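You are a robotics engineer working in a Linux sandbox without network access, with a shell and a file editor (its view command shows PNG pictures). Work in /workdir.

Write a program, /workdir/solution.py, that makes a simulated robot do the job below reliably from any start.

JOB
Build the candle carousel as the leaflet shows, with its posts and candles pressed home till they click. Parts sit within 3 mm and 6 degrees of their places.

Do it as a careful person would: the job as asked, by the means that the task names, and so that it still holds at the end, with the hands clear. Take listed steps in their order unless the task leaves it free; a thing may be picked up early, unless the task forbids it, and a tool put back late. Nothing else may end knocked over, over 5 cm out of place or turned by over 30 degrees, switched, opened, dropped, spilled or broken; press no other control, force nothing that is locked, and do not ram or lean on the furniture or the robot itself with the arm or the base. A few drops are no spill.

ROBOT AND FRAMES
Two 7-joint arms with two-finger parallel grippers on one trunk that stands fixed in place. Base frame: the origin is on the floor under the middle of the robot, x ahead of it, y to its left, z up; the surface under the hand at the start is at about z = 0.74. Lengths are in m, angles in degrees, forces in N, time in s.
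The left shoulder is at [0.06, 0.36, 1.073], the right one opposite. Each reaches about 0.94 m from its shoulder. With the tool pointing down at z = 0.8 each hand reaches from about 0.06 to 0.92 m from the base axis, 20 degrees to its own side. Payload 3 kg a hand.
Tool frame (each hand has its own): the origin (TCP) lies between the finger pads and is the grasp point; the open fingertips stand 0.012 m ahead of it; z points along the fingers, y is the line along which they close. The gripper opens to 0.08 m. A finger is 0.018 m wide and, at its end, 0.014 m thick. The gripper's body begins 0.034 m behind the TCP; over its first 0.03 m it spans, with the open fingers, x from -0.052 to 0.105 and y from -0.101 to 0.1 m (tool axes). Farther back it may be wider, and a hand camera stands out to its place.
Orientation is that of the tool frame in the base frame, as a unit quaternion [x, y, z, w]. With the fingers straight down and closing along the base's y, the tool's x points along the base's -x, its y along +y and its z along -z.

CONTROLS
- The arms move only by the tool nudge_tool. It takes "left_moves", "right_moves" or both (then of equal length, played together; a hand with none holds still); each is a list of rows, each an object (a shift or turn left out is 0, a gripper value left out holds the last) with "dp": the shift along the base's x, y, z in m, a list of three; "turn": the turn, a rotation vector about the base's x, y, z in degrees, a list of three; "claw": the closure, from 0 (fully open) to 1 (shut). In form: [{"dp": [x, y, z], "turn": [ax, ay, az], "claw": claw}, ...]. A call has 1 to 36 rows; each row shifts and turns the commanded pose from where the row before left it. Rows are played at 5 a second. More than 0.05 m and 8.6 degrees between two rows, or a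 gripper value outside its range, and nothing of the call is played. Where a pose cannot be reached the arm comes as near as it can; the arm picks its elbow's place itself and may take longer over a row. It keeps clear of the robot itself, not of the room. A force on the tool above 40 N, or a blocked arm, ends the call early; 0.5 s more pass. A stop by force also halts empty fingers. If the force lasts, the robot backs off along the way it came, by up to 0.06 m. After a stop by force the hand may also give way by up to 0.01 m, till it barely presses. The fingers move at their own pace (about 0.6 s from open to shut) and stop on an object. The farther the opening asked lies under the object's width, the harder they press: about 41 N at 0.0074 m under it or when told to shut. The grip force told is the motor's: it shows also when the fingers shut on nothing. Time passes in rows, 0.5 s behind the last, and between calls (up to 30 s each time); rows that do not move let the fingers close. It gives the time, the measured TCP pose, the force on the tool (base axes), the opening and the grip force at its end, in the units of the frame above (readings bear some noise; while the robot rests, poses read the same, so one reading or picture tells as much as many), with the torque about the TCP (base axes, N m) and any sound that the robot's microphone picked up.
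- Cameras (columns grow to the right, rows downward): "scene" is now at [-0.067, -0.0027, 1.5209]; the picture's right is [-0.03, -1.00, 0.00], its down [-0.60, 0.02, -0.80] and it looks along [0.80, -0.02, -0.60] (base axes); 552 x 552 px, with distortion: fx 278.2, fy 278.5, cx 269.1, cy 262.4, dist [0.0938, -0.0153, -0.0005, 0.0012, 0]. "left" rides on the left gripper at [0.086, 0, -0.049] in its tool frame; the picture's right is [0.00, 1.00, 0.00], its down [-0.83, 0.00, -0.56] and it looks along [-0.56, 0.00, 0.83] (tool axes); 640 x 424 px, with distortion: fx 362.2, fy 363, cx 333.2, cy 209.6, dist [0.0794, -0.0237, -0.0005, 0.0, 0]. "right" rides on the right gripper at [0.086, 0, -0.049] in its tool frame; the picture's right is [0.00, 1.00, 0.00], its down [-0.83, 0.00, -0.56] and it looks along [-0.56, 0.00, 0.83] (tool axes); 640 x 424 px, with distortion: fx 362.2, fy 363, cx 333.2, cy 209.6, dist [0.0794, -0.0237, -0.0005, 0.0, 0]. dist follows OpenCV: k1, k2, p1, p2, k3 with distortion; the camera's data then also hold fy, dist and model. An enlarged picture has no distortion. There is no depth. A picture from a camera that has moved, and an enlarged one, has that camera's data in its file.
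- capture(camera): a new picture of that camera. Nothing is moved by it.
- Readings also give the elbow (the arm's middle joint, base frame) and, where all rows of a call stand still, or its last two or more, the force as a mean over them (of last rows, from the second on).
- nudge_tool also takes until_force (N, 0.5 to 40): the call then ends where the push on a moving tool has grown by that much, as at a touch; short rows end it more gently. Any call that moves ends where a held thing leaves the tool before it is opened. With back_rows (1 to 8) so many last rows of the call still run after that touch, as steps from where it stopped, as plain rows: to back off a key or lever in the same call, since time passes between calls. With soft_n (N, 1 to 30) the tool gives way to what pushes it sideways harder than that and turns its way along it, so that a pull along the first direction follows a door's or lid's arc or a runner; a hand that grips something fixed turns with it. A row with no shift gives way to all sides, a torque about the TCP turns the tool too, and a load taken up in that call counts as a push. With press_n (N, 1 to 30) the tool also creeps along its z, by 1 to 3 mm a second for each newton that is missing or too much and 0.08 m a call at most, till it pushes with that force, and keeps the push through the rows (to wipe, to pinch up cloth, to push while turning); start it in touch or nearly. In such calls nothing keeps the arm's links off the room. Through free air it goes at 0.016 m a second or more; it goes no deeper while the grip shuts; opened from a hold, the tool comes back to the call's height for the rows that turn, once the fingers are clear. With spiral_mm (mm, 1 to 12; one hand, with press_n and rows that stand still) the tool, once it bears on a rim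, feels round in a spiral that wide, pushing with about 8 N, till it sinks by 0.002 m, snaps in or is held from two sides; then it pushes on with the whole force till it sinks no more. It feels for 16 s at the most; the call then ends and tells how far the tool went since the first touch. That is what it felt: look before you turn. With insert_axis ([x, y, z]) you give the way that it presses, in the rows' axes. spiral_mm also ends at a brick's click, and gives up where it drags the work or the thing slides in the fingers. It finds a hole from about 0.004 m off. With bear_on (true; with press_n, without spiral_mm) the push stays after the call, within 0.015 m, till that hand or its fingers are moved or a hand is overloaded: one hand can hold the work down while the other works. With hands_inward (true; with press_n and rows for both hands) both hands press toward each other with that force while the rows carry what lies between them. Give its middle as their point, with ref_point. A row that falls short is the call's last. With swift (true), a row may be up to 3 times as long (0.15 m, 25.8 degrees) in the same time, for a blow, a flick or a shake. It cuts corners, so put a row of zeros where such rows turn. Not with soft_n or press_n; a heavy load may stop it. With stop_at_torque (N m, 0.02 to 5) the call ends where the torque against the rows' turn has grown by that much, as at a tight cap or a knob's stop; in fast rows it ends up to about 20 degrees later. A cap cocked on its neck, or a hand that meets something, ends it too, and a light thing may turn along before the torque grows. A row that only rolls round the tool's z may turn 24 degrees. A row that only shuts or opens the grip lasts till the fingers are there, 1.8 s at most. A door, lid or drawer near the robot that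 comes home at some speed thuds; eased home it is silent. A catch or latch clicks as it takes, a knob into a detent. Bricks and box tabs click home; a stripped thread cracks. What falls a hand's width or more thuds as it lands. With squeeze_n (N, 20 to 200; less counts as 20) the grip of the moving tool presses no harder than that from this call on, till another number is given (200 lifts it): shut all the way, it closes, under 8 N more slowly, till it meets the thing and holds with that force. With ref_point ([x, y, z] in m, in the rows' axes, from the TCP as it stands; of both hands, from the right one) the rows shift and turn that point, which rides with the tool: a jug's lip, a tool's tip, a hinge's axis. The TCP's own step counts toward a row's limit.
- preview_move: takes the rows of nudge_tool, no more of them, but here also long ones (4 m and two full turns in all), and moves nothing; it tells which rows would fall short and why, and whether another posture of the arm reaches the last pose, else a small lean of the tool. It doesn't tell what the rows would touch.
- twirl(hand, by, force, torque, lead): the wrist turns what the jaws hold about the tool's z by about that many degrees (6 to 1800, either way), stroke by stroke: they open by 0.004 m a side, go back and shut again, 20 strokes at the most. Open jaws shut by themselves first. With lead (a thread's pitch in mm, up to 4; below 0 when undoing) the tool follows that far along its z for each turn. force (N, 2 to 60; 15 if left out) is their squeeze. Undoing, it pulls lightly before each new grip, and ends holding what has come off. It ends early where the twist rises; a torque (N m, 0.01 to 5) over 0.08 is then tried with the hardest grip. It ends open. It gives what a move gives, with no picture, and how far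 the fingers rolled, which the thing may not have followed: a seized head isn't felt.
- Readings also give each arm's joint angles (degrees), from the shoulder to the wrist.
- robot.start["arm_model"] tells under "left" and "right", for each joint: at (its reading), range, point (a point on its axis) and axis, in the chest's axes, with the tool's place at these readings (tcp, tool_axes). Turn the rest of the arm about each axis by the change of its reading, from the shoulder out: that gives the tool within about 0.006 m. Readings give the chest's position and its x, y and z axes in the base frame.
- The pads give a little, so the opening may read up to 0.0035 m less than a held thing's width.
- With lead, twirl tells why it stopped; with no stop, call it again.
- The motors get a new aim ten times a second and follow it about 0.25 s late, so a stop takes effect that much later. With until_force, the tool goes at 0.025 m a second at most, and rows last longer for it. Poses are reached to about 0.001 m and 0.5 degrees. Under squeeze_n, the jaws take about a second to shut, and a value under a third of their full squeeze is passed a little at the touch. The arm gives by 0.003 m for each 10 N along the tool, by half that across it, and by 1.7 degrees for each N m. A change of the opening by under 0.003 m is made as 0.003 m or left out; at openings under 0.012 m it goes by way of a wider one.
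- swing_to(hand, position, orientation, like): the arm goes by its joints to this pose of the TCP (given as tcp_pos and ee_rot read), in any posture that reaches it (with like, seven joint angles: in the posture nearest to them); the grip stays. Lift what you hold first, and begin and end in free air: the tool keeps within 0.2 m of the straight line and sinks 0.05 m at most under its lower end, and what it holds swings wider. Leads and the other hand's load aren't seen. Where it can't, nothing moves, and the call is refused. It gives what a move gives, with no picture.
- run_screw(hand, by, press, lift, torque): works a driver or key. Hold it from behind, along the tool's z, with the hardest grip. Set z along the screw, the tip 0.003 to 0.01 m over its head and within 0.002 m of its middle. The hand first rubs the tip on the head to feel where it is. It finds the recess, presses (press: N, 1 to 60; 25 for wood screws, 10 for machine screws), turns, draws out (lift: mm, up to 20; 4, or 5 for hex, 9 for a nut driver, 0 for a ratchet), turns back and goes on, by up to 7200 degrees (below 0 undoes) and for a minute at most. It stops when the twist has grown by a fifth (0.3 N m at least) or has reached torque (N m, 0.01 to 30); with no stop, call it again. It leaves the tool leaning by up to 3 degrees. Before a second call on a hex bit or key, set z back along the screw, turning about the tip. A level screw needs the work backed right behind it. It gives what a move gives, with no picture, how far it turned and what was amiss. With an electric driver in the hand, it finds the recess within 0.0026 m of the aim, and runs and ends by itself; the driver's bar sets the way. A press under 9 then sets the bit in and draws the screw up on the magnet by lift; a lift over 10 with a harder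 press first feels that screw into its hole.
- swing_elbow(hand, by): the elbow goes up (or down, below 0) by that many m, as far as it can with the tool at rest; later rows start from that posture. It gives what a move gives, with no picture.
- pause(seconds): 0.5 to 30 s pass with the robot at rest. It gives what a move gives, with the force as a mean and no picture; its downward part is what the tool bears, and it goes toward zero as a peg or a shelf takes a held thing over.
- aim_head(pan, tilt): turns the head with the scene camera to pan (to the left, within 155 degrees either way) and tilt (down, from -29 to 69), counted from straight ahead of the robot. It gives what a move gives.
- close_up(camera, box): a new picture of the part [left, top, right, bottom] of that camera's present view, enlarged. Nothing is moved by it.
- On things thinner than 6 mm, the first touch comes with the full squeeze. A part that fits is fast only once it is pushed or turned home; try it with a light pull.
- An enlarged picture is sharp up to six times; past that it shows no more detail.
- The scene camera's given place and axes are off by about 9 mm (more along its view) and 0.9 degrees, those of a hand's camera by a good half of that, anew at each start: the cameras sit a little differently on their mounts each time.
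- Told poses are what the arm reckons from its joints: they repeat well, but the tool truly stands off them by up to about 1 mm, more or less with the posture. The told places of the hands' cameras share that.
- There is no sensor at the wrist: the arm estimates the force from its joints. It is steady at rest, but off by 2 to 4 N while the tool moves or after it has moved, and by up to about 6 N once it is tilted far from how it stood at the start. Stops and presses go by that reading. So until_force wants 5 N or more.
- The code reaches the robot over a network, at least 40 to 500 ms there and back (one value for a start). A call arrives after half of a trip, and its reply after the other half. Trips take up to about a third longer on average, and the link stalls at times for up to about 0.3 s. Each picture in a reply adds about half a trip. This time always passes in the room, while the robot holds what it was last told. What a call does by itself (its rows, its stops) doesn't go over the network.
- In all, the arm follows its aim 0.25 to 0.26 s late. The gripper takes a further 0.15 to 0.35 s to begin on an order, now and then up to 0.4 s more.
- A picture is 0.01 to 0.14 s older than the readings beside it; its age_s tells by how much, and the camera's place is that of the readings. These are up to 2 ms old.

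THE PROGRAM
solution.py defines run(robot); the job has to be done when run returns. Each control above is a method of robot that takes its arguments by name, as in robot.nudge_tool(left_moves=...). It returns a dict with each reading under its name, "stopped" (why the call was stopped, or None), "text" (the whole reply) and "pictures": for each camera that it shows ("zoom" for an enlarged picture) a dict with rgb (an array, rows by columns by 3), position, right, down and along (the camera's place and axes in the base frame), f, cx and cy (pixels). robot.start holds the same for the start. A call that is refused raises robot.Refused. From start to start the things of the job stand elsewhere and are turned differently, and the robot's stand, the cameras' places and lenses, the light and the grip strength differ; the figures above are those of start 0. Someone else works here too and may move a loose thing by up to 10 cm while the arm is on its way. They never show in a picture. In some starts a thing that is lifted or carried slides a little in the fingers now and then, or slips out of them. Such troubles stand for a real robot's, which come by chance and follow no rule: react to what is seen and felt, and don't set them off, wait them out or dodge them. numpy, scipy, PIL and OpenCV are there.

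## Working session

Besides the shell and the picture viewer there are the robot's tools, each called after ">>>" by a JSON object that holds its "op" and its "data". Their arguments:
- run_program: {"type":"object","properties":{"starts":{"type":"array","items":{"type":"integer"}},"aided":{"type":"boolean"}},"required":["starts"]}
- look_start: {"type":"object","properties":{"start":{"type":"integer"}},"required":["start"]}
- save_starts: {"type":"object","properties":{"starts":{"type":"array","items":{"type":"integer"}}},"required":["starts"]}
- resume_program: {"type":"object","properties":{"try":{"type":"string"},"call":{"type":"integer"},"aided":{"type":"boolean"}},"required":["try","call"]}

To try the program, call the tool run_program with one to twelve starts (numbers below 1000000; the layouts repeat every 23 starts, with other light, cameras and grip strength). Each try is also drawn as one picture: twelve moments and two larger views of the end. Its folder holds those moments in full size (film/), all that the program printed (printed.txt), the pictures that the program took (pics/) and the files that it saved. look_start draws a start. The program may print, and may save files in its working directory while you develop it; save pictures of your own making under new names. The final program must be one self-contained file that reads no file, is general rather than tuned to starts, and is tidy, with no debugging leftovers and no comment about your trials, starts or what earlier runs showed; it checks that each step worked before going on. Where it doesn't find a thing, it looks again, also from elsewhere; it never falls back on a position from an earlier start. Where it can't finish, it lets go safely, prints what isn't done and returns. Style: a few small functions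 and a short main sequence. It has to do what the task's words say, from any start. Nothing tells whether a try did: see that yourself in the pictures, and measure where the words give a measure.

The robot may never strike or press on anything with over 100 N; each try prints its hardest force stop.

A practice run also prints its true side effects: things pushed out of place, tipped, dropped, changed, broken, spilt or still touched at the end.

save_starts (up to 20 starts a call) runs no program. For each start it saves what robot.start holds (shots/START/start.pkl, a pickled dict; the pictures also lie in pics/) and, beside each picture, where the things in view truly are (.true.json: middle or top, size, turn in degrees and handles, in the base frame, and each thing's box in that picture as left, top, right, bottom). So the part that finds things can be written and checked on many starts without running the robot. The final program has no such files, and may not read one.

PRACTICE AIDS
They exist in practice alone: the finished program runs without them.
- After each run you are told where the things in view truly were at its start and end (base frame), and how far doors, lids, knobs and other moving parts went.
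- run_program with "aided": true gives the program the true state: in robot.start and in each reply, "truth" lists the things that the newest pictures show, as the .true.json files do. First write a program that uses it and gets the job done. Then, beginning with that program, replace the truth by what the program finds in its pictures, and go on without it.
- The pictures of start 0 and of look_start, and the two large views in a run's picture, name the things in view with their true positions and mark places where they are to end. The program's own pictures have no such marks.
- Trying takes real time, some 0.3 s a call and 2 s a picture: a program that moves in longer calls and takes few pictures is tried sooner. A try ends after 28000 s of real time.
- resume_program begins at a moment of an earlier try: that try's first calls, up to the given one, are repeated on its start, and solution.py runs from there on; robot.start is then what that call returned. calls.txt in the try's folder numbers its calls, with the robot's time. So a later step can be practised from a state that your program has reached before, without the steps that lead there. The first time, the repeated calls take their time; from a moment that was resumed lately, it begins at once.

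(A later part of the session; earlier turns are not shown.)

```bash
cd /workdir && cat src/b_vision.py
```

```text
# ---------------------------------------------------------------- seeing

def colour_masks(rgb, white):
    red, green, blue = np.log(cv2.GaussianBlur(rgb.astype(np.float32), (0, 0), 1) + 4).transpose(2, 0, 1)
    a, b = red - green - white[0], green - blue - white[1]
    return {"wood": (a > 0.08) & (a < 0.33) & (b > a + 0.03) & (b < 0.65),
            "brown": (a > 0.32) & (a < 0.8) & (b > 0.15) & (b < 0.7),
            "brass": (a > 0.1) & (b > 0.6),
            "green": (a < -0.2) & (b > 0.3),
            "red": (a > 0.7) & (b < 0.4),
            "grey": (abs(a) < 0.13) & (abs(b) < 0.11)}


def white_point(rgb):
    """The colour cast of a picture that shows much of the pale table."""
    red, green, blue = np.log(cv2.GaussianBlur(rgb.astype(np.float32), (0, 0), 2) + 4).transpose(2, 0, 1)
    casts = np.dstack([red - green, green - blue])
    pale = (abs(casts - (0, 0.07)) < 0.17).all(2) & (green > np.median(green))
    return np.median(casts[pale], axis=0) if pale.any() else np.zeros(2)


class View:
    """A picture with its camera's pose and lens, and the hand that shows in it."""

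    def __init__(self, picture, pose, white, hand):
        self.pose, self.hand = pose, hand
        self.lens = picture["f"], picture.get("fy", picture["f"]), picture["cx"], picture["cy"]
        self.distortion = picture.get("dist", [0] * 5)
        self.size = np.array(picture["rgb"].shape[1::-1])
        self.image = cv2.GaussianBlur(picture["rgb"].astype(np.float32), (0, 0), 0.7)
        self.masks = colour_masks(picture["rgb"], white)

    def pixels(self, points):
        p = apply(inv(self.pose), points)
        x, y = np.clip(p[..., :2] / np.maximum(p[..., 2:], MM), -1.5, 1.5).T
        k1, k2, p1, p2, k3 = self.distortion
        q = x * x + y * y
        gain = 1 + q * (k1 + q * (k2 + q * k3))
        fx, fy, cx, cy = self.lens
        return np.array([cx + fx * (x * gain + 2 * p1 * x * y + p2 * (q + 2 * x * x)),
                         cy + fy * (y * gain + p1 * (q + 2 * y * y) + 2 * p2 * x * y)]).T

    def inside(self, uv):
        return ((uv > 3) & (uv < self.size - 4)).all(-1)

    def lookup(self, image, uv):
        u, v = np.clip(np.round(uv), 0, self.size - 1).astype(int).T
        return image[v, u].T

    def tint(self, colours):
        """Where one of the colours is at most three pixels away."""
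        mask = np.any([self.masks[colour] for colour in colours], axis=0).astype(np.uint8)
        return cv2.dilate(mask, np.ones((7, 7), np.uint8))

    def shows(self, points, screens):
        """Which points lie in the picture and behind none of the screens."""
        shown = self.inside(self.pixels(points))
        for screen in [self.hand, *screens]:
            back = inv(screen.pose)
            shown[shown] = ~screen.shape.hides(apply(back, points[shown]), apply(back, self.pose[:3, 3]), MM)
        return shown

    def outline(self, part, scene, move=np.eye(4), spacing=1.5 * MM):
        """The visible edge points of a part, their pixels and normals, and their share of all."""
        pose = move @ part.pose
        points, along = part.shape.edges(apply(inv(pose), self.pose[:3, 3]), spacing)
        if part.carrier is None and not part.fallen:
            points, along = (column[points[:, 2] >= part.kind.sunk] for column in (points, along))
        points, along = apply(pose, points), along @ pose[:3, :3].T
        shown = self.shows(points, [other for other in scene if other is not part])
        uv = self.pixels(points[shown])
        tangent = self.pixels((points + 1e-4 * along)[shown]) - uv
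        normal = tangent[:, ::-1] * (1, -1) / (norm(tangent, axis=1)[:, None] + 1e-12)
        return points[shown], uv, normal, shown.mean()

    def edges_near(self, uv, normal, reach):
        """Offset and clearness (0 to 1) of the best colour step along each normal, within reach pixels."""
        t = np.arange(-reach - 1, reach + 1.01, 0.5)
        line = uv[:, None] + t[:, None] * normal[:, None]
        aside = normal[:, None, ::-1] * (1, -1)
        profile = np.mean([cv2.remap(self.image, (line + k * aside).astype(np.float32), None, cv2.INTER_CUBIC,
                                     borderMode=cv2.BORDER_REPLICATE) for k in (-1, 0, 1)], axis=0)
        slope = norm(profile[:, 2:] - profile[:, :-2], axis=2) / np.sqrt(profile.mean((1, 2)) + 8)[:, None]
        a, b, c, t = slope[:, :-2], slope[:, 1:-1], slope[:, 2:], t[2:-2]
        merit = ((b >= a) & (b > c)) * np.minimum(b, 1 + b / 10) * np.exp(-(t / reach) ** 2)
        best = np.arange(len(uv)), merit.argmax(1)
        a, b, c, found = a[best], b[best], c[best], merit[best] > 0
        offset = t[best[1]] + found * 0.25 * (a - c) / np.minimum(a - 2 * b + c, -1e-6)
        return offset, found * np.clip((b - 0.2) / 0.5, 0, 1)

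    def edge_maps(self, colours):
        """For eight directions, how much each pixel lies near such an edge of these colours."""
        gx, gy = (cv2.Sobel(self.image, -1, dx, 1 - dx) / 8 for dx in (1, 0))
        whole, tint = (gx * gx + gy * gy).sum(2) + 1e-3, self.tint(colours)
        maps = []
        for c, s in around(1, 16)[:8]:
            energy = ((c * gx + s * gy) ** 2).sum(2)
            clear = np.clip(np.sqrt(energy / (self.image.mean(2) + 8)) / 0.7 - 0.3, 0, 1)
            response = (clear * (energy / whole) ** 3 * tint).astype(np.float32)
            maps.append(cv2.GaussianBlur(cv2.dilate(response, np.ones((3, 3))), (0, 0), 1))
        return np.array(maps)


def agreement(views, members, scene):
    """The share of the parts' visible outline that the pictures bear out; 0 if too little shows.

    Edges of a rare direction count more, so that the ends of a slim part matter beside its sides.
    """
    marks, weights = [0], [1e-6]
    for view, part in itertools.product(views, members):
        _, uv, normal, share = view.outline(part, scene)
        if share > 0.2:
            offset, clear = view.edges_near(uv, normal, 2)
            offset -= np.clip(np.median(offset), -0.7, 0.7)
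            tint, direction = view.lookup(view.tint(part.kind.colours), uv), octant(normal)
            marks.extend(clear * tint * np.exp(-(offset / 1.3) ** 2))
            weights.extend(np.bincount(direction)[direction] ** -0.7)
    return np.average(marks, weights=weights)


SIG = 1


def octant(normals):
    return np.round(np.arctan2(normals[:, 1], normals[:, 0]) / np.pi * 8).astype(int) % 8


def fit(views, members, scene, pivot, freedom, reaches=(10, 8, 6, 4, 3, 2, 2, 2)):
    """Moves the first of the members, which carries the rest, till their outlines lie on the pictures' edges.

    freedom: the likely size of that move along and about the axes of pivot, in mm and degrees.
    A seventh unknown lets the outlines swell, so that a blurred width is not taken for a distance.
    """
    scale = np.r_[np.multiply(freedom[:3], MM), np.radians(freedom[3:])]
    state = np.zeros(7)

    def move(values):
        return pivot @ twist(values[:6] * scale) @ inv(pivot)

    for reach in reaches:
        matrix, pull = np.eye(7), -state
        probes = [move(state + 1e-3 * axis) @ inv(move(state)) for axis in np.eye(7)[:6]]
        for view, part in itertools.product(views, members):
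            points, uv, normal, _ = view.outline(part, scene, move(state))
            if len(uv):
                offset, clear = view.edges_near(uv + state[6] * normal, normal, reach)
                weight = clear / (1 + (3 * offset / reach) ** 2) / (SIG * reach) ** 2
                slopes = [((view.pixels(apply(probe, points)) - uv) * normal).sum(1) * 1e3 for probe in probes]
                slopes = np.array(slopes + [np.ones(len(uv))])
                matrix, pull = matrix + slopes * weight @ slopes.T, pull + slopes @ (weight * offset)
        state = state + np.linalg.solve(matrix, pull)
    members[0].pose = move(state) @ members[0].pose


def best_fit(views, members, scene, starts, pivot, freedom):
    """Fits from one start after another till the pictures agree well, and tells how well.

    The first start is the likeliest: another has to beat it clearly.
    """
    part, fits = members[0], []
    for part.pose in starts:
        fit(views, members, scene, pivot(), freedom)
        mark = agreement(views, members, scene)
        fits.append((mark + (0 if fits else 0.1), mark, part.pose))
        if fits[-1][0] > 0.72:
            break
    _, mark, part.pose = max(fits, key=first)
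    return mark


def fit_resting(views, part, scene, rise=2, doubt=0):
    """Measures a part that rests within doubt of where it is believed to; tells how well the pictures agree."""
    pose, tilt = part.pose, 3
    if not (part.kind in (SPINDLE, WHEEL) or lean(pose) > 4):
        pose, tilt = frame(pose[:3, 3]) @ turned("z", spin(pose)), 0.3
    shifts = sorted(grid(*[np.arange(-doubt, doubt + MM, 4 * MM)] * 2, [0]), key=norm)
    return best_fit(views, [part], scene, [frame(shift) @ pose for shift in shifts],
                    lambda: frame(part.middle), (4, 4, rise, tilt, tilt, 8))


def attitudes(kind, fallen):
    """Poses in which a part may rest on a surface, with its middle over the origin."""
    if fallen:
        flat = frame((-kind.shape.height / 2, 0, kind.shape.radius)) @ turned("y", 90)
        return [turned("z", yaw) @ flat for yaw in range(0, 360, 8)]
    if kind.fold:
        return [turned("z", yaw) for yaw in np.arange(0, 360 / kind.fold, 12 if kind is TURNTABLE else 4.5)]
    return [np.eye(4)]


def search(view, kind, level, area=TABLE_AREA, fallen=False):
    """Parts of a kind that may rest at this level within an area, judged roughly, the likeliest first."""
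    cell, maps, rough = 0.04, view.edge_maps(kind.colours), []
    shifts = grid(*[np.linspace(-cell / 2, cell / 2, 19)] * 2)
    for x, y in grid(*(np.arange(low, high + cell / 2, cell) for low, high in area)):
        about = view.pixels(np.c_[shifts * 1.5 + (x, y), np.full(len(shifts), level + 0.015 + kind.sunk)])
        if not view.lookup(view.masks[kind.colours[0]], about[view.inside(about)]).any():
            continue
        for attitude in attitudes(kind, fallen):
            part = Part(kind, frame((x, y, level)) @ attitude)
            points, uv, normal, share = view.outline(part, [], spacing=4 * MM)
            if share < 0.5:
                continue
            slopes = np.stack([view.pixels(points + MM * axis) - uv for axis in np.eye(3)[:2]], 1) / MM
            u, v = np.clip(np.round(uv[:, None] + shifts @ slopes), 0, view.size - 1).astype(int).T
            marks = maps[octant(normal), v, u].mean(1)
            part.pose = frame((*shifts[marks.argmax()], 0)) @ part.pose
            rough.append((marks.max(), part))
    chosen = []
    for _, part in sorted(rough, key=first, reverse=True):
        if len(chosen) < 4 + 3 * kind.count and all(apart(part.pose, other.pose) > 0.012 for other in chosen):
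            chosen.append(part)
    return chosen
```

```bash
cd /workdir && cat src/c_hand.py src/d_bench.py
```

```text
# ---------------------------------------------------------------- a hand

@dataclass
class Body:
    shape: Shape
    pose: np.ndarray


class Hand:
    """One arm with its gripper and its camera."""

    def __init__(self, robot, name):
        self.robot, self.name, self.side = robot, name, 1 if name == "left" else -1
        self.rest = frame((0.40, 0.42 * self.side, 1.08)) @ tool_attitude(0, 0)
        self.white = white_point(robot.start["pictures"][name]["rgb"])
        self.shoulder = np.array([0.06, 0.36 * self.side, 1.073])
        self.mount, self.heard, self.mishaps = np.eye(4), "", []
        self.read(robot.start)

    def read(self, reply):
        position, attitude, force, opening = (reply[f"{self.name}_{reading}"] for reading in
                                              ("tcp_pos", "ee_rot", "contact_force", "gripper_width"))
        self.pose = frame(position, Rotation.from_quat(attitude).as_matrix())
        self.force, self.opening = np.array(force), opening
        self.heard += " ".join(line for line in reply["text"].splitlines() if line.startswith("heard"))

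    def play(self, rows, **options):
        """Plays rows, and tells whether they ran to their end."""
        for begin in range(0, len(rows), 36):
            reply = self.robot.nudge_tool(**{f"{self.name}_moves": rows[begin:begin + 36]}, **options)
            self.read(reply)
            if reply["stopped"]:
                return False
        return True

    def path(self, start, end, stride=0.035):
        """Poses from start to end; the hand turns the way round that its wrist allows."""
        yaws = [wrapped(spin(pose) + 65 * self.side) - 65 * self.side for pose in (start, end)]
        tilts = [(turned("z", -yaw) @ pose)[:3, :3] for yaw, pose in zip(yaws, (start, end))]
        swing = Rotation.from_matrix(tilts[1] @ tilts[0].T).as_rotvec()
        turn = np.hypot(yaws[1] - yaws[0], np.degrees(norm(swing)))
        shares = np.linspace(0, 1, 2 + int(max(apart(start, end) / stride, turn / 7.5)))
        return [frame(start[:3, 3] + share * (end - start)[:3, 3])
                @ turned("z", yaws[0] + share * (yaws[1] - yaws[0]))
                @ frame(rotation=Rotation.from_rotvec(share * swing).as_matrix() @ tilts[0]) for share in shares]

    def move(self, target, stride=0.035, **options):
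        poses = self.path(self.pose, target, stride)
        return self.play([{"dp": (b - a)[:3, 3].tolist(),
                           "turn": Rotation.from_matrix(b[:3, :3] @ a[:3, :3].T).as_rotvec(degrees=True).tolist()}
                          for a, b in zip(poses, poses[1:])], **options)

    def go(self, target, **options):
        """Moves through free air, and makes sure that the hand got there."""
        for _ in range(3):
            if not self.move(target, **options):
                raise Trouble(f"the {self.name} hand was stopped on its way")
            if apart(self.pose, target) < 3 * MM and lean(self.pose, target) < 2:
                return
        raise Trouble(f"the {self.name} hand does not reach its aim")

    def set_opening(self, width):
        self.play([{"claw": 1 - width / 0.08}])

    def holds(self, part):
        return part.carrier is self and abs(self.opening - part.kind.width) < 8 * MM

    def look(self):
        self.play([{}] * 2)
        picture = self.robot.capture(camera=self.name)["pictures"][self.name]
        axes = Rotation.from_matrix(np.c_[picture["right"], picture["down"], picture["along"]]).as_matrix()
        camera = frame(apply(self.pose, CAMERA), axes) @ self.mount
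        return View(picture, camera, self.white, Body(Shape(boxes=fingers(self.opening)), self.pose))

    def forearm(self, pose):
        """The middles of balls that enclose the wrist and the forearm near it; the wrist's own comes first."""
        flange = apply(pose, (0, 0, -0.207))
        across = unit(np.cross(pose[:3, 2], self.shoulder - flange))
        wrist = flange + 0.088 * np.cross(across, pose[:3, 2])
        return wrist + grid((0, 0.06, 0.12), (0, -0.06, 0.06)) @ [unit(self.shoulder - wrist), across]

    def strain(self, pose):
        """A cost that grows as a tool pose nears the arm's limits or an earlier mishap; endless out of reach."""
        arm = self.forearm(pose)[0] - self.shoulder
        roll = abs(wrapped(self.side * (spin(pose) - np.degrees(np.arctan2(arm[1], arm[0]))) + 45))
        if norm(arm) > 0.712 or roll > 133 or lean(pose) < 120:
            return np.inf
        repeats = sum(norm((pose - bad)[:2, 3]) < 0.03 and norm((pose - bad)[:3, :3]) < 0.6 for bad in self.mishaps)
        return ((max(norm(arm) - 0.62, 0) / 0.05) ** 3 + (roll / 110) ** 6 + ((180 - lean(pose)) / 20) ** 2
                + 3 * repeats)

    def calibrate(self, base):
        """Learns how the camera really sits on the hand, from pictures of the base from several sides."""
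        sightings, homeward = [], unit((self.shoulder - base.middle) * (1, 1, 0))
        for yaw, pitch in (65, 5), (25, 25), (-5, -12), (-45, 20), (-75, -10), (-105, 5):
            facing = frame(base.middle) @ tool_attitude(yaw * self.side, pitch) @ frame((-0.04, 0, -0.23))
            poses = [frame(homeward * back) @ facing for back in np.arange(0, 0.17, 0.02)]
            for pose in [pose for pose in poses if self.strain(pose) < 6][:1]:
                self.go(pose)
                view = self.look()
                for seen in search(view, BASE, TABLE, [(at - 0.02, at + 0.02) for at in base.middle[:2]])[:1]:
                    seen.pose = nearest_twin(seen.pose, base.pose, 90)
                    fit([view], [seen], [], seen.pose, (8, 8, 8, 2, 2, 4))
                    if agreement([view], [seen], []) > 0.6:
                        sightings.append((view, view.outline(seen, [])[0][::10], seen.pose))
        if len(sightings) < 3:
            raise Trouble(f"the {self.name} camera does not see the base well")

        def misfit(values):
            errors = [values / np.r_[[6 * MM] * 3, [0.015] * 3, 0.02, 0.02, MM, 0.002, 0.002, 0.1]]
            for view, points, seen in sightings:
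                unmount = view.pose @ inv(view.pose @ twist(values[:6]))
                expected = apply(unmount @ level @ twist(values[6:]) @ inv(seen), points)
                errors.append((view.pixels(expected) - view.pixels(points)).ravel() / np.sqrt(len(points)) * 4)
            return np.concatenate(errors)

        level = frame((*base.pose[:2, 3], TABLE)) @ turned("z", spin(base.pose))
        values = least_squares(misfit, np.zeros(12), x_scale=0.01).x
        self.mount, base.pose = self.mount @ twist(values[:6]), level @ twist(values[6:])


# ---------------------------------------------------------------- the work place

SEEN = 0.4                # the least agreement at which a part counts as seen
LOOKOUTS = [              # x, y to the hand's own side, z, yaw to that side, pitch; one list for each round
    [(0.50, 0.14, 1.05, 0, 0), (0.50, 0.36, 1.05, 0, 0)],
    [(0.58, 0.04, 1.10, 30, -10), (0.58, 0.40, 1.08, -45, -10)],
    [(0.42, 0.08, 1.16, 0, -12), (0.66, 0.26, 1.08, -85, -15)]]


class Bench:
    """The two hands and all that is known of the parts."""

    def __init__(self, robot):
        self.hands = Hand(robot, "left"), Hand(robot, "right")
        self.parts = []

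    def all_of(self, *kinds):
        return [part for part in self.parts if part.kind in kinds]

    @property
    def base(self):
        return self.all_of(BASE)[0]

    def cloud(self, but=None):
        """Points on everything that stands on the table."""
        return np.vstack([np.zeros((0, 3))] + [apply(part.pose, part.shape.cloud) for part in self.parts
                                               if part is not but and part.carrier not in self.hands])

    def travel(self, hand, target):
        """Up, and across to above target, with the hand and its load clear of all that stands about."""
        def cells(points):
            return tuple(np.clip((points[:, :2] + 1) * 100, 0, 249).astype(int).T)

        for other in self.hands:
            if other is not hand and apart(other.pose, other.rest) > 0.02:
                self.withdraw(other)
        cloud, skyline = self.cloud(), np.full((250, 250), MAT + 0.025)
        np.maximum.at(skyline, cells(cloud), cloud[:, 2])
        loads = [apply(part.local, part.shape.cloud[::3]) for part in self.parts if part.carrier is hand]
        skyline = cv2.dilate(skyline, np.ones((9, 9) if loads else (29, 29)))
        body = np.vstack([hand_shape(hand.opening).cloud] + loads)
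        ends = [raised(pose, -pose[2, 3]) for pose in (hand.pose, target)]
        swept = np.vstack([points for pose in hand.path(*(raised(end, 1) for end in ends), 0.015)
                           for points in (apply(pose, body), hand.forearm(pose) - (0, 0, FOREARM))]) - (0, 0, 1)
        height = max((skyline[cells(swept)] - swept[:, 2]).max() + 0.025, hand.pose[2, 3], target[2, 3])
        if height > hand.pose[2, 3] + MM:
            hand.go(raised(ends[0], height))
        hand.go(raised(ends[1], height))

    def withdraw(self, hand):
        hand.go(raised(hand.pose, max(1.02 - hand.pose[2, 3], 0)))
        hand.go(hand.rest)

    def overview(self, lookouts):
        views = []
        middle = self.base.pose[1, 3] if self.parts else 0
        for hand, (x, y, z, yaw, pitch) in itertools.product(self.hands, lookouts):
            pose = frame((x, middle + y * hand.side, z)) @ tool_attitude(yaw * hand.side, pitch)
            self.travel(hand, pose)
            hand.go(pose)
            views.append(hand.look())
        return views

    def find_base(self):
        """Finds the base, and calibrates both hand cameras on it."""
        for lookouts in LOOKOUTS:
            sightings = [(fit_resting([view], part, [], rise=8), part) for view in self.overview(lookouts[:1])
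                         for part in search(view, BASE, TABLE)[:3]]
            mark, base = max(sightings, key=first, default=(0, None))
            if mark > 0.55:
                self.parts.append(base)
                for hand in self.hands:
                    self.travel(hand, hand.pose)
                    hand.calibrate(base)
                return
        raise Trouble("the base is nowhere to be seen")

    def locate_work(self, views):
        """Measures the base with all that is built on it; looks for it if it has been moved."""
        base, believed = self.base, self.base.pose
        rigid = [base] + [part for part in self.all_of(POST, CROSS, CANDLE) if part.carrier is base]
        if max(view.outline(part, self.parts)[3] for view in views for part in rigid) < 0.25:
            return
        area = [(at - 0.12, at + 0.12) for at in believed[:2, 3]]
        guesses = (part.pose for view in views for part in search(view, BASE, TABLE, area))
        starts = (nearest_twin(guess, believed, 90) for guess in itertools.chain([believed], guesses))
        if best_fit(views, rigid, self.parts, starts, lambda: base.pose, (4, 4, 1, 0.2, 0.2, 4)) < 0.5:
            base.pose = believed
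            raise Trouble("the base is not where it was")
        for turntable in self.all_of(TURNTABLE):
            if turntable.carrier is base:
                riders = [part for part in self.parts if part.carrier is turntable]
                fit(views, [turntable] + riders, self.parts, turntable.pose, (0.3, 0.3, 0.3, 0.3, 0.3, 15))

    def survey(self):
        """Looks the table over till every part is accounted for; returns the pictures."""
        views = []
        for lookouts in LOOKOUTS:
            fresh = self.overview(lookouts)
            views += fresh
            self.locate_work(views)
            for part in [part for part in self.parts if part.carrier is None and part.kind is not BASE]:
                if fit_resting(views, part, self.parts, doubt=4 * MM) < SEEN:
                    self.parts.remove(part)
            for fallen in (False, True):
                self.add_missing(fresh, views, fallen)
            if not self.missing():
                return views
        raise Trouble(f"a {self.missing()[0].name} is nowhere to be seen")

    def missing(self):
        return [kind for kind in KIT if len(self.all_of(kind)) < kind.count]

    def add_missing(self, fresh, views, fallen):
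        on_base = [(at - 0.1, at + 0.1) for at in self.base.pose[:2, 3]]
        guesses = [part for kind in self.missing() if kind.topples or not fallen for view in fresh
                   for level, area in ((MAT, TABLE_AREA), (TABLE + 0.022, on_base))
                   for part in search(view, kind, level, area, fallen)]
        sightings = [(fit_resting(views, part, self.parts, rise=5), part) for part in guesses]
        for mark, part in sorted(sightings, key=first, reverse=True):
            alone = all(norm(part.middle - other.middle) > 0.016 for other in self.parts)
            if mark > SEEN and alone and part.kind in self.missing():
                self.parts.append(part)
```

```bash
cd /workdir && cat src/e_job.py
```

```text
# ---------------------------------------------------------------- choosing how to take and bring a part

GAPE = 20 * MM            # how much wider than a part the fingers open
OVER = 4 * MM
HOVER = 0.06              # height of the last look before a grasp
WORK_X = 0.60             # where the base is in easy reach of both hands


@dataclass(eq=False)
class Seat:
    kind: Kind
    on: Kind
    place: tuple          # in mm, on the part that carries it
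    filled: bool = False

    def pose(self, bench):
        return bench.all_of(self.on)[0].pose @ frame(np.multiply(self.place, MM)) @ turned("z", 45)


def effort(hand, pose, shape, cloud):
    """What it costs to bring the open hand down to a pose: the arm's strain and the nearness of things."""
    strain = max(hand.strain(pose), hand.strain(raised(pose, 0.12)))
    if strain == np.inf or apply(pose, shape.cloud)[:, 2].min() < TABLE:
        return np.inf
    balls = hand.forearm(pose)
    tall = cloud[cloud[:, 2] > balls[:, 2].min() - 0.1]
    gap = min(cdist(balls, tall).min(initial=1), balls[:, 2].min() - MAT) - FOREARM
    near = cloud[(cloud[:, 2] > pose[2, 3] - 0.07) & (norm(cloud[:, :2] - pose[:2, 3], axis=1) < 0.22)]
    gap = min(gap, *(shape.distance(apply(inv(raised(pose, height)), near)) for height in (0, 0.03, 0.06, 0.09)))
    return strain + (max(0.018 - gap, 0) / 0.006) ** 2 if gap > MM else np.inf


def grasps(part, shape):
    """Ways to hold a part, as (yaw, pitch, pose of the tool in the part's frame)."""
    ways = ((0, 180), (-55, -45, -35, 35, 45, 55)) if part.fallen else (range(0, 360, 15), range(-20, 31, 10))
    for yaw, pitch in itertools.product(*ways):
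        grasp = frame((0, 0, part.kind.grip)) @ tool_attitude(yaw, pitch)
        dip = apply(grasp, shape.cloud)[:, 0].max() - part.shape.radius + 1.5 * MM if part.fallen else 0
        if dip < 0.011:
            yield yaw, pitch, frame((-dip, 0, 0)) @ grasp


def fit_period(kind):
    """The turns by which a part may differ on its seat; 0: any."""
    return 90 if kind is CROSS else 0


def best_placing(bench, hand, seat, grasp):
    """The least effort to bring a part held by grasp to a seat, and the tool's pose there."""
    shape, cloud = hand_shape(seat.kind.width + GAPE * 0.6), bench.cloud()
    poses = [seat.pose(bench) @ turned("z", yaw) @ grasp for yaw in range(0, 360, fit_period(seat.kind) or 15)]
    return min(((effort(hand, pose, shape, cloud), pose) for pose in poses), key=first)


def choose(bench, seats):
    """The hand, part, grasp and seat for the next move; the hardest seat comes first."""
    kind, picks = seats[0].kind, {}
    shape = hand_shape(kind.width + GAPE)
    for part in [part for part in bench.all_of(kind) if part.carrier is None]:
        cloud = bench.cloud(but=part)
        for hand, (yaw, pitch, grasp) in itertools.product(bench.hands, grasps(part, shape)):
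            cost, key = effort(hand, part.pose @ grasp, shape, cloud), (hand, pitch, yaw % (fit_period(kind) or 15))
            if cost < picks.get(key, [np.inf])[0]:
                picks[key] = cost, hand, part, grasp
    plans = []
    for seat in seats:
        best = (np.inf,)
        for cost, hand, part, grasp in sorted(picks.values(), key=first):
            if cost < best[0] and (total := cost + best_placing(bench, hand, seat, grasp)[0]) < best[0]:
                best = total, hand, part, grasp, seat
        if best[0] < np.inf:
            plans.append(best)
    if not plans:
        raise Trouble(f"no hand can bring a {kind.name} to its seat")
    return max(plans, key=first)[1:]


# ---------------------------------------------------------------- handling

def fetch(bench, hand, part, grasp):
    """Takes hold of a part, after making sure that it is still there."""
    hand.set_opening(part.kind.width + GAPE)
    bench.travel(hand, raised(part.pose @ grasp, HOVER))
    hand.go(raised(part.pose @ grasp, HOVER), until_force=8)
    if fit_resting([hand.look()], part, bench.parts, doubt=8 * MM) < SEEN:
        raise Trouble(f"the {part.kind.name} is not where it was")
    hand.go(raised(part.pose @ grasp, HOVER - 0.01))
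    hand.go(part.pose @ grasp, until_force=8)
    hand.set_opening(0)
    part.pass_to(hand)
    part.taken_from, part.gripped = part.pose, part.local
    if not hand.holds(part):
        raise Trouble(f"the fingers missed the {part.kind.name}")


def measure_held(bench, hand, part):
    """Measures in one picture the work, and how a part sits in the fingers, where it may have slid."""
    view = hand.look()
    if not hand.holds(part):
        raise Trouble(f"the {part.kind.name} slipped out")
    bench.locate_work([view])
    starts = [hand.pose @ turned("y", swing) @ part.gripped @ frame((0, 0, -slide))
              for slide, swing in grid((0, 0.006, -0.006, 0.012), (0, 6, -6, 12, -12, 18, -18))]
    if best_fit([view], [part], bench.parts, starts, lambda: hand.pose, (1, 0.6, 1.5, 1, 2, 3)) < 0.3:
        part.local = part.gripped
        raise Trouble(f"the {part.kind.name} is not seen in the fingers")
    if apart(part.local, part.gripped) > 2.5 * MM:
        part.gripped = part.local


def seated(bench, part, seat):
    """The pose on its seat that is nearest to the part's present one."""
    return nearest_twin(seat.pose(bench), part.pose, fit_period(part.kind))


def align(bench, hand, part, seat, height):
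    """Brings a held part onto its seat's axis, as the camera sees both, and tells whether it is there."""
    for _ in range(4):
        if not hand.move(raised(seated(bench, part, seat), height) @ inv(part.local), until_force=8):
            return False
        measure_held(bench, hand, part)
        error = inv(seated(bench, part, seat)) @ part.pose
        if norm(error[:2, 3]) < 0.6 * MM and lean(error) < 0.8:
            break
    return norm(error[:2, 3]) < 2 * MM and lean(error) < 3


def insert(bench, hand, part, seat, feel):
    """Lowers a held part onto its seat, if need be feeling for the hole; tells whether it went all the way."""
    hand.heard = ""
    stops = [mouth + 8 * MM for mouth in part.kind.mouths] + [0]
    for above, below in zip(stops, stops[1:]):
        if not align(bench, hand, part, seat, above):
            return False
        target = seated(bench, part, seat)
        hand.move(raised(target, above - 2 * MM) @ inv(part.local))
        hand.move(raised(target, below - OVER) @ inv(part.local), until_force=7)
        if feel and part.pose[2, 3] > target[2, 3] + below + 4 * MM:
            hand.play([{}] * 5, press_n=10, spiral_mm=4, insert_axis=[0, 0, -1])
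        if not hand.holds(part) or part.pose[2, 3] > target[2, 3] + below + 4 * MM:
            return False
    return True


def press_home(hand):
    """Pushes ever harder till the part clicks, and tells whether it did."""
    step, pushed = 3 * MM, 0
    while "snap" not in hand.heard:
        if pushed > 0.03 or not hand.play([{"dp": [0, 0, -step]}]):
            return "snap" in hand.heard
        pushed += step
    hand.play([{"dp": [0, 0, pushed]}])
    return True


def put(bench, hand, part, seat):
    """Brings a held part to its seat and home."""
    for attempt in range(4):
        cost, pose = best_placing(bench, hand, seat, inv(part.local))
        if cost == np.inf:
            break
        bench.travel(hand, raised(pose, part.kind.mouths[0] + 0.02))
        measure_held(bench, hand, part)
        if insert(bench, hand, part, seat, feel=attempt > 0) and (not part.kind.clicks or press_home(hand)):
            return
    raise Trouble(f"the {part.kind.name} does not go onto its seat")


def release(hand, part):
    hand.set_opening(part.kind.width + GAPE * 0.6)
    part.pass_to(None)
    hand.go(raised(hand.pose, HOVER))


def confirm(bench, hand, part, seat):
    """Makes sure that a part has stayed on its seat, and counts it to the work from now on."""
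    view = hand.look()
    bench.locate_work([view])
    part.pose = seated(bench, part, seat)
    mark, target = fit_resting([view], part, bench.parts), seated(bench, part, seat)
    if mark < SEEN or apart(part.pose, target) > 3 * MM or lean(part.pose, target) > 5:
        raise Trouble(f"the {part.kind.name} did not stay on its seat")
    part.pose = target
    part.pass_to(bench.all_of(seat.on)[0])
    seat.filled = True


def free_hands(bench):
    """Puts back what the hands hold, and opens them."""
    for part in [part for part in bench.parts if part.carrier in bench.hands]:
        hand = part.carrier
        if part.kind is not BASE and hand.holds(part):
            target = part.taken_from @ inv(part.local)
            bench.travel(hand, target)
            hand.move(raised(target, -2 * MM), until_force=6)
        elif part.kind is not BASE:
            bench.parts.remove(part)
        release(hand, part)


def draw_base_near(bench, views):
    """Slides the base over bare table till its far side is in reach too."""
    base, ring = bench.base, np.c_[around(0.125, 36), np.full(36, TABLE)]

    def drawback(shift):
        points = ring + (*base.pose[:2, 3] + shift, 0)
        bare = [view.lookup(view.masks["grey"], view.pixels(points[view.shows(points, bench.parts)])) for view in views]
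        return 30 * (1 - np.concatenate(bare).mean()) + 25 * shift[0] + 10 * abs(shift[1])

    if base.pose[0, 3] < WORK_X + 0.03:
        return
    shift = min(grid(np.arange(WORK_X - base.pose[0, 3], 0, 0.01), np.arange(-0.04, 0.041, 0.005)), key=drawback)
    cup = min(around(86 * MM, 4), key=lambda at: apply(base.pose, (*at, 0))[0])
    shape, cloud, slide = hand_shape(BASE.width + GAPE), bench.cloud(but=base), frame((*shift, 0))
    ways = [(hand, frame((*cup, 0)) @ grasp) for hand in bench.hands for _, pitch, grasp in grasps(base, shape)
            if pitch == 0]
    costs = [sum(effort(hand, move @ base.pose @ grasp, shape, cloud) for move in (np.eye(4), slide))
             for hand, grasp in ways]
    if shift[0] < -0.02 and min(costs) < np.inf:
        hand, grasp = ways[np.argmin(costs)]
        fetch(bench, hand, base, grasp)
        hand.move(slide @ hand.pose, stride=0.008, until_force=15)
        release(hand, base)
        bench.locate_work([hand.look()])


# ---------------------------------------------------------------- the job

def leaflet():
    """The steps in their order, each a list of seats."""
    pegs = [(x, y, 6) for x, y in around(31, 3)]
    return [[Seat(TURNTABLE, BASE, (0, 0, 24))],
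            [Seat(FIR, TURNTABLE, peg) for peg in pegs[:2]],
            [Seat(SNOWMAN, TURNTABLE, pegs[2])],
            [Seat(POST, BASE, (x, y, 20)) for x, y in around(66, 4, 45)],
            [Seat(CROSS, BASE, (0, 0, 125))],
            [Seat(SPINDLE, BASE, (0, 0, 36))],
            [Seat(CANDLE, BASE, (x, y, 23)) for x, y in around(86, 4)],
            [Seat(WHEEL, BASE, (0, 0, 168))]]


def do_step(bench, seats):
    """Fills the seats of one step; after a mishap it looks the table over and tries again."""
    for tries_left in range(7, -1, -1):
        try:
            if bench.missing() or tries_left < 7:
                draw_base_near(bench, bench.survey())
            while free := [seat for seat in seats if not seat.filled]:
                hand, part, grasp, seat = choose(bench, free)
                fetch(bench, hand, part, grasp)
                put(bench, hand, part, seat)
                release(hand, part)
                confirm(bench, hand, part, seat)
            return
        except Trouble as trouble:
            if not tries_left:
                raise
            print(f"Trying again: {trouble}.")
            for hand in bench.hands:
                hand.mishaps.append(hand.pose)
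            free_hands(bench)


def run(robot):
    bench, steps = Bench(robot), leaflet()
    try:
        bench.find_base()
        for seats in steps:
            do_step(bench, seats)
        print("The carousel is built.")
    except (Trouble, robot.Refused) as trouble:
        undone = ", ".join(seat.kind.name for seats in steps for seat in seats if not seat.filled)
        print(f"Stopped: {trouble}. Not in place: {undone}.")
    with suppress(Trouble, robot.Refused):
        free_hands(bench)
    for hand in bench.hands:
        with suppress(Trouble, robot.Refused):
            bench.withdraw(hand)
```

```bash
cd /workdir && cat dev_tail.py && echo ------- && cat ev.py && echo ------- && cat lg.sh && echo ------- && cat rp.py && echo ------- && cat mkres.py && echo ---- && cat t_held.py && ls runs runs/014_start3 && ls runs/014_start3/pics | head
```

```text
# ================= development only
import pickle as _pk, time as _tm, traceback as _tb, sys as _sys
np.set_printoptions(precision=1, suppress=True, linewidth=220)
_F = None; _LOG = []; _R = None; _VIEWS = []
def _log(*a):
    print('%4d %6.1f' % (len(_LOG), _R.t), *a, file=_F, flush=True)
def _p(T):
    return '%s lean %.1f spin %.0f' % (T[:3, 3] * 1e3, lean(T), spin(T))
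class _Proxy:
    def __init__(s, r): s.r = r; s.start = r.start; s.Refused = r.Refused; s.t = 0; s.truth = {}
    def __getattr__(s, n):
        def call(**k):
            out = getattr(s.r, n)(**k)
            s.t = out.get('t', s.t)
            keep = dict(out); keep['pictures'] = {c: dict(v, rgb=cv2.imencode('.png', v['rgb'])[1]) for c, v in out.get('pictures', {}).items()}
            _LOG.append((n, k, keep))
            if out.get('truth'): s.truth = out['truth']
            if out.get('stopped') or 'heard' in out['text']:
                h = 'left' if 'left_moves' in k else 'right'
                _log('   ->', (out.get('stopped') or '')[:110], [x for x in out['text'].split('\n') if 'heard' in x], out.get(h + '_tcp_pos'), out.get(h + '_contact_force'), out.get(h + '_gripper_width'))
            return out
        return call
def _vs(part):
    ts = [t for t in _R.truth if part.kind.name in t['name']]
    if not ts: return ''
    d = min((part.middle - t['centre'] for t in ts), key=norm)
    return 'vs truth %s' % (d * 1e3)
def _wrap(owner, name, after=None, before=None):
    f = owner[name] if isinstance(owner, dict) else getattr(owner, name)
    def g(*a, **k):
        if before: before(*a, **k)
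        t0 = _tm.process_time()
        try: r = f(*a, **k)
        except Trouble as e:
            _log('TROUBLE in', name, e); raise
        if after: after(r, _tm.process_time() - t0, *a, **k)
        return r
    if isinstance(owner, dict): owner[name] = g
    else: setattr(owner, name, g)
_G = globals(); _B = []
def _alook(v, dt, hand):
    _VIEWS.append(dict(call=len(_LOG), hand=hand.name, cam=v.pose, tool=hand.pose, opening=hand.opening, white=hand.white,
        parts=[(p.kind.name, p.pose, None if p.carrier is None else 'hand' if isinstance(p.carrier, Hand) else p.carrier.kind.name) for p in _B[0].parts]))
    _R.lastview = v
_wrap(Bench, '__init__', lambda r, dt, b, robot: _B.append(b))
_wrap(Hand, 'look', _alook)
_wrap(Hand, 'calibrate', lambda r, dt, h, b: _log('calibrated', h.name, h.mount[:3, 3] * 1e3, Rotation.from_matrix(h.mount[:3, :3]).as_rotvec(degrees=True) * 10, _p(b.pose), _vs(b)))
def _asurvey(views, dt, b):
    _log('survey %d views %.0fs' % (len(views), dt))
    for p in b.parts: _log('    ', p.kind.name, _p(p.pose), '%.2f' % agreement(views, [p], b.parts), 'seated' if p.carrier else '')
_wrap(Bench, 'survey', _asurvey)
_wrap(Bench, 'locate_work', lambda r, dt, b, views: _log('   work', _p(b.base.pose), '%.2f' % agreement(views, [b.base], b.parts), _vs(b.base), *['tt %s %.2f' % (_p(t.local), agreement(views, [t], b.parts)) for t in b.all_of(TURNTABLE) if t.carrier is b.base and not b.all_of(POST)[0].carrier]))
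_wrap(_G, 'choose', lambda r, dt, b, s: _log('CHOOSE %.0fs' % dt, r[0].name, r[1].kind.name, _p(r[1].pose), '| tool', _p(r[1].pose @ r[2]), '| seat', np.array(r[3].place)))
_wrap(_G, 'fetch', lambda r, dt, b, h, p, g: _log('  fetched', _p(p.pose), _vs(p), 'w %.1f' % (h.opening * 1e3), 'local', _p(p.local)))
_wrap(_G, 'measure_held', lambda r, dt, b, h, p: _log('   held', _p(p.local), '%.2f' % agreement([_R.lastview], [p], b.parts), 'w %.1f' % (h.opening * 1e3), _vs(p), '%.1fs' % dt))
_wrap(_G, 'align', lambda r, dt, b, h, p, s, z: _log('  aligned', r, _p(inv(seated(b, p, s)) @ p.pose), '| tool', _p(h.pose)))
_wrap(_G, 'insert', lambda r, dt, b, h, p, s, feel: _log('  inserted', r, _p(inv(seated(b, p, s)) @ p.pose), h.force))
_wrap(_G, 'press_home', lambda r, dt, h: _log('  pressed', r, h.force))
_fr = fit_resting; _last = {}
def fit_resting(views, part, scene, **k):
    before = part.pose; m = _fr(views, part, scene, **k)
    if part in scene and len(views) == 1: _log('   rest', part.kind.name, 'moved', (part.pose - before)[:3, 3] * 1e3, 'lean %.1f' % lean(part.pose), '%.2f' % m, _vs(part))
    return m
_wrap(_G, 'confirm', lambda r, dt, b, h, p, s: _log('DONE', p.kind.name))
_wrap(_G, 'put'); _wrap(_G, 'draw_base_near', lambda r, dt, b, v: _log('base at', _p(b.base.pose)))
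_run = run
def run(robot):
    global _F, _R
    _F = open('log.txt', 'w'); _R = _Proxy(robot)
    try: _run(_R)
    except Exception:
        _tb.print_exc(file=_F); _F.flush(); raise
    finally:
        _log('END cpu %.0f' % _tm.process_time())
        _pk.dump(dict(start={k: v for k, v in robot.start.items()}, log=_LOG, views=_VIEWS), open('log.pkl', 'wb'))
-------
"""ev.py run...: true slides, drops and moves, merged with the troubles in the log"""
from rp import *
from scipy.optimize import linear_sum_assignment
import re
def events(name):
    R=Run(name);items=[];ev=[]
    for call,(n,k,o) in enumerate(R.log,1):
        if not o.get('truth') or 'left_tcp_pos' not in o: continue
        tools={h:frame(o[h+'_tcp_pos'],Rotation.from_quat(o[h+'_ee_rot']).as_matrix()) for h in ('left','right')}
        for nm in {t['name'] for t in o['truth']}:
            ts=[t for t in o['truth'] if t['name']==nm];old=[i for i in items if i['name']==nm]
            pred=[apply(tools[i['in']],i['loc']) if i['in'] else i['c'] for i in old]
            a,b=linear_sum_assignment(cdist(pred,[t['centre'] for t in ts])) if old else ([],[])
            for j in range(len(ts)):
                if j not in b: items.append(dict(name=nm,c=np.array(ts[j]['centre']),tilt=0,**{'in':None}))
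            for i,j in zip(a,b):
                it,t=old[i],ts[j];c=np.array(t['centre']);tilt=t.get('tilt',0)
                h=[h for h in tools if o[h+'_grasp_force']>10 and o[h+'_gripper_width']>0.004 and norm(apply(inv(tools[h]),c)[:2])<(0.1 if 'base' in nm and norm(apply(inv(tools[h]),c)[2]-0.019)<0.005 else 0.025 if 'fir' in nm or 'snow' in nm or 'turnt' in nm or 'cross' in nm or 'wheel' in nm else 0.04) and abs(apply(inv(tools[h]),c)[1])<(0.1 if 'base' in nm else 0.008) and abs(apply(inv(tools[h]),c)[2]-0.02)<(0.05 if 'spind' in nm else 0.03)]
                h=h[0] if h else None
                if h:
                    loc=apply(inv(tools[h]),c)
                    if it['in']!=h: it['loc']=loc;it['tilt']=tilt
                    elif norm(loc-it['loc'])>0.0022 or abs(tilt-it['tilt'])>2:
                        ev.append((call,'** SLID %s %s tilt %s->%s z %.0f w %.1f'%(nm,(loc-it['loc'])*1e3,it['tilt'],tilt,c[2]*1e3,o[h+'_gripper_width']*1e3)));it['loc']=loc;it['tilt']=tilt
                    it['c']=c
                elif it['in']:
                    d=c-apply(tools[it['in']],it['loc'])
                    if norm(d)>0.004: ev.append((call,'** FELL %s %s now %s tilt %s'%(nm,d*1e3,c*1e3,tilt)))
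                    it['c']=c;it['tilt']=tilt
                elif (norm(c-it['c'])>0.003 or abs(tilt-it['tilt'])>2):
                    ev.append((call,'** MOVED %s %s now %s tilt %s'%(nm,(c-it['c'])*1e3,c*1e3,tilt)));it['c']=c;it['tilt']=tilt
                it['in']=h
    for l in open(R.dir+'/log.txt'):
        if re.search('TROUBLE|(inserted|pressed|aligned) False|limit|heard: (?!snap)|END',l): ev.append((int(l.split()[0]),' '.join(l.split()[2:])[:110]))
    last=None
    for c,e in sorted(ev,key=first):
        if 'TROUBLE' in e and last and last[0]==c and 'TROUBLE' in last[1]: continue
        print(c,re.sub(' +',' ',e));last=c,e
for n in sys.argv[1:]: print('==',n);events(n)
-------
#!/bin/bash
# lg.sh run from to : log lines without survey listings and work lines
awk -v a=$2 -v b=$3 '$1>=a && $1<=b' /workdir/runs/$1/log.txt | grep -v -E "^ *[0-9]+ +[0-9.]+      |${4:-   work}" | sed -e 's/the force on the tool changed by as much as was asked; the commanded pose now li/touch/' -e 's/stopped in row/row/' -e 's/  */ /g' | cut -c1-180
-------
import pickle,sys,glob,time
exec(''.join(open(f).read() for f in sorted(glob.glob('/workdir/src/*.py'))))
np.set_printoptions(precision=1,suppress=True,linewidth=200)
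KN={k.name:k for k in KIT}
def P(T): return '%s lean %.1f spin %.0f'%(T[:3,3]*1e3,lean(T),spin(T))
class Run:
    def __init__(s,name):
        s.dir=glob.glob(f'/workdir/runs/{name}*')[0];d=pickle.load(open(s.dir+'/log.pkl','rb'));s.log=d['log'];s.views={v['call']:v for v in d['views']};s.start=d['start']
    def view(s,call):
        v=s.views[call];c=dict(s.log[call-1][2]['pictures'][v['hand']]);c['rgb']=cv2.imdecode(c['rgb'],1)
        V=View(c,v['cam'],v['white'],Body(Shape(boxes=fingers(v['opening'])),v['tool']));V.rgb=c['rgb'];V.truth=s.log[call-1][2].get('truth',[]);V.call=call
        parts=[Part(KN[n],T) for n,T,_ in v['parts']]
        for p,(n,T,car) in zip(parts,v['parts']):
            if car=='hand': p.pass_to(V.hand)
            elif car: p.pass_to([q for q in parts if q.kind.name==car][0])
        return V,parts
def draw(V,parts,show=None,z=1,box=None,lines=True):
    im=cv2.resize(V.rgb,None,fx=z,fy=z,interpolation=cv2.INTER_CUBIC)[...,::-1].copy()
    for p in (parts if show is None else show) if lines else []:
        for u in V.outline(p,parts)[1]: cv2.circle(im,tuple(np.round((u+.5)*z-.5).astype(int).tolist()),0 if z<3 else 1,(0,255,0),-1)
    if box is not None: im=im[max(0,int(box[1]*z)):int(box[3]*z),max(0,int(box[0]*z)):int(box[2]*z)]
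    im=im[::-1,::-1].copy();cv2.putText(im,str(V.call),(4,16),0,.5,(0,255,255),1);return im
def tile(ims,cols,out='/tmp/m.png'):
    H=max(i.shape[0] for i in ims);W=max(i.shape[1] for i in ims);M=np.zeros(((len(ims)+cols-1)//cols*H,cols*W,3),np.uint8)
    for k,i in enumerate(ims): M[k//cols*H:k//cols*H+i.shape[0],k%cols*W:k%cols*W+i.shape[1]]=i
    cv2.imwrite(out,M)
def vs(V,part):
    ts=[t for t in V.truth if part.kind.name in t['name']]
    return min((part.middle-t['centre'] for t in ts),key=norm)*1e3 if ts else np.full(3,np.nan)
def zoomview(R,call,k):
    V,parts=R.view(call);c=dict(R.log[call-1+k][2]['pictures']['zoom']);c['rgb']=cv2.imdecode(c['rgb'],1)
    Z=View(c,V.pose,R.views[call]['white'],V.hand);Z.rgb=c['rgb'];Z.truth=V.truth;Z.call=call+k;return Z,parts,V
if __name__=='__main__':
    R=Run(sys.argv[1]);tile([draw(*R.view(int(c.rstrip('n'))),lines=not c.endswith('n')) for c in sys.argv[2:]],2)
-------
"""mkres.py run call [extra.py]: dev build that goes on from the state logged at the last look at or before call"""
import sys,os
from rp import *
R=Run(sys.argv[1]);call=int(sys.argv[2])
hands={}
for c,v in R.views.items():
    if c>call: break
    pic=R.log[c-1][2]['pictures']; pic=pic.get(v['hand'])
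    last=v
    if pic is None: continue
    axes=Rotation.from_matrix(np.c_[pic["right"],pic["down"],pic["along"]]).as_matrix()
    hands[v['hand']]=((inv(frame(apply(v['tool'],CAMERA),axes))@v['cam']).tolist(),np.array(v['white']).tolist())
parts=[(n,T.tolist(),car if car!='hand' else last['hand']) for n,T,car in last['parts']]
os.system('./mk.sh dev')
open('solution.py','a').write(f'''

_HANDS={hands!r}
_PARTS={parts!r}
def _resume(robot):
    r=robot.pause(seconds=0.5)
    robot.start=dict(r,pictures={{n:dict(rgb=np.zeros((9,9,3),np.uint8)) for n in ('left','right')}})
    bench,steps=Bench(robot),leaflet()
    for h in bench.hands: h.mount,h.white=np.array(_HANDS[h.name][0]),np.array(_HANDS[h.name][1])
    bench.parts=[Part([k for k in KIT if k.name==n][0],np.array(T)) for n,T,_ in _PARTS]
    for p,(n,T,car) in zip(bench.parts,_PARTS):
        if car in ('left','right'): p.pass_to([h for h in bench.hands if h.name==car][0])
        elif car: p.pass_to([q for q in bench.parts if q.kind.name==car][0])
    for seats in steps:
        for s in seats:
            for p in bench.all_of(s.kind):
                if norm((p.pose-s.pose(bench))[:3,3])<0.006 and p.carrier not in bench.hands:
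                    s.filled=True; p.pass_to(bench.all_of(s.on)[0])
    return bench,steps
def _run(robot):
    bench,steps=_resume(robot)
    try:
        for seats in steps: do_step(bench,seats)
        print('built')
    except Trouble as e: print('stopped',e)
''')
if len(sys.argv)>3: open('solution.py','a').write(open(sys.argv[3]).read())
----
"""in-hand fit on logged views: change of the foot against the grasp-time pose, with simulated slides"""
import rp
from rp import *
import collections
def dataset(runs):
    out=[]
    for name in runs:
        R=Run(name);prior=None;n=0
        for c in R.views:
            V,parts=R.view(c);held=[p for p in parts if p.carrier is V.hand]
            if not held: prior=None;continue
            p=held[0]
            if prior is None: prior=p.local;n=0;t0=apply(inv(V.hand.pose),min((t['centre'] for t in V.truth if p.kind.name in t['name']),key=lambda c:norm(p.middle-c)))
            n+=1
            if n<=2: out.append((name,c,V,parts,p,prior))
    return out
if __name__=='__main__':
  D=dataset(['014_start2','014_start4','013_start0'])
  for free,reaches,sig in eval(sys.argv[1]):
    rp.SIG=sig;res=collections.defaultdict(list)
    for name,c,V,parts,p,prior in D:
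        for k,(sl,ti) in enumerate(((0,0),(.003,0),(.006,0),(0,3),(0,-3))):
            p.local=turned('y',ti)@prior@frame((0,0,sl))
            fit([V],[p],parts,V.hand.pose@frame(rotation=prior[:3,:3]@turned('z',-spin(prior))[:3,:3]),free,reaches)
            e=inv(prior)@p.local
            res[p.kind.name,k].append((norm(e[:2,3])*1e3,e[2,3]*1e3))
    print(free,reaches,sig)
    for kind in KIT[1:]:
        print('  %-10s'%kind.name,' | '.join('%3.1f %4.1f z%4.1f'%(np.median(np.array(res[kind.name,k])[:,0]),np.max(np.array(res[kind.name,k])[:,0]),np.max(abs(np.array(res[kind.name,k])[:,1]))) for k in range(5)),len(res[kind.name,0]))
runs:
002_start0
003_start0
004_start0
005_start0
006_start0
007_start0
008_start0
009_start0
010_start0
011_start0
011_start8
012_start0
012_start8
013_start0
014_start1
014_start2
014_start3
014_start4
015_start0

runs/014_start3:
calls.txt
film
film.png
log.pkl
log.txt
pics
printed.txt
solution.py
000_left.json
000_left.png
000_right.json
000_right.png
000_scene.json
000_scene.png
007_left.json
007_left.png
014_right.json
014_right.png
```

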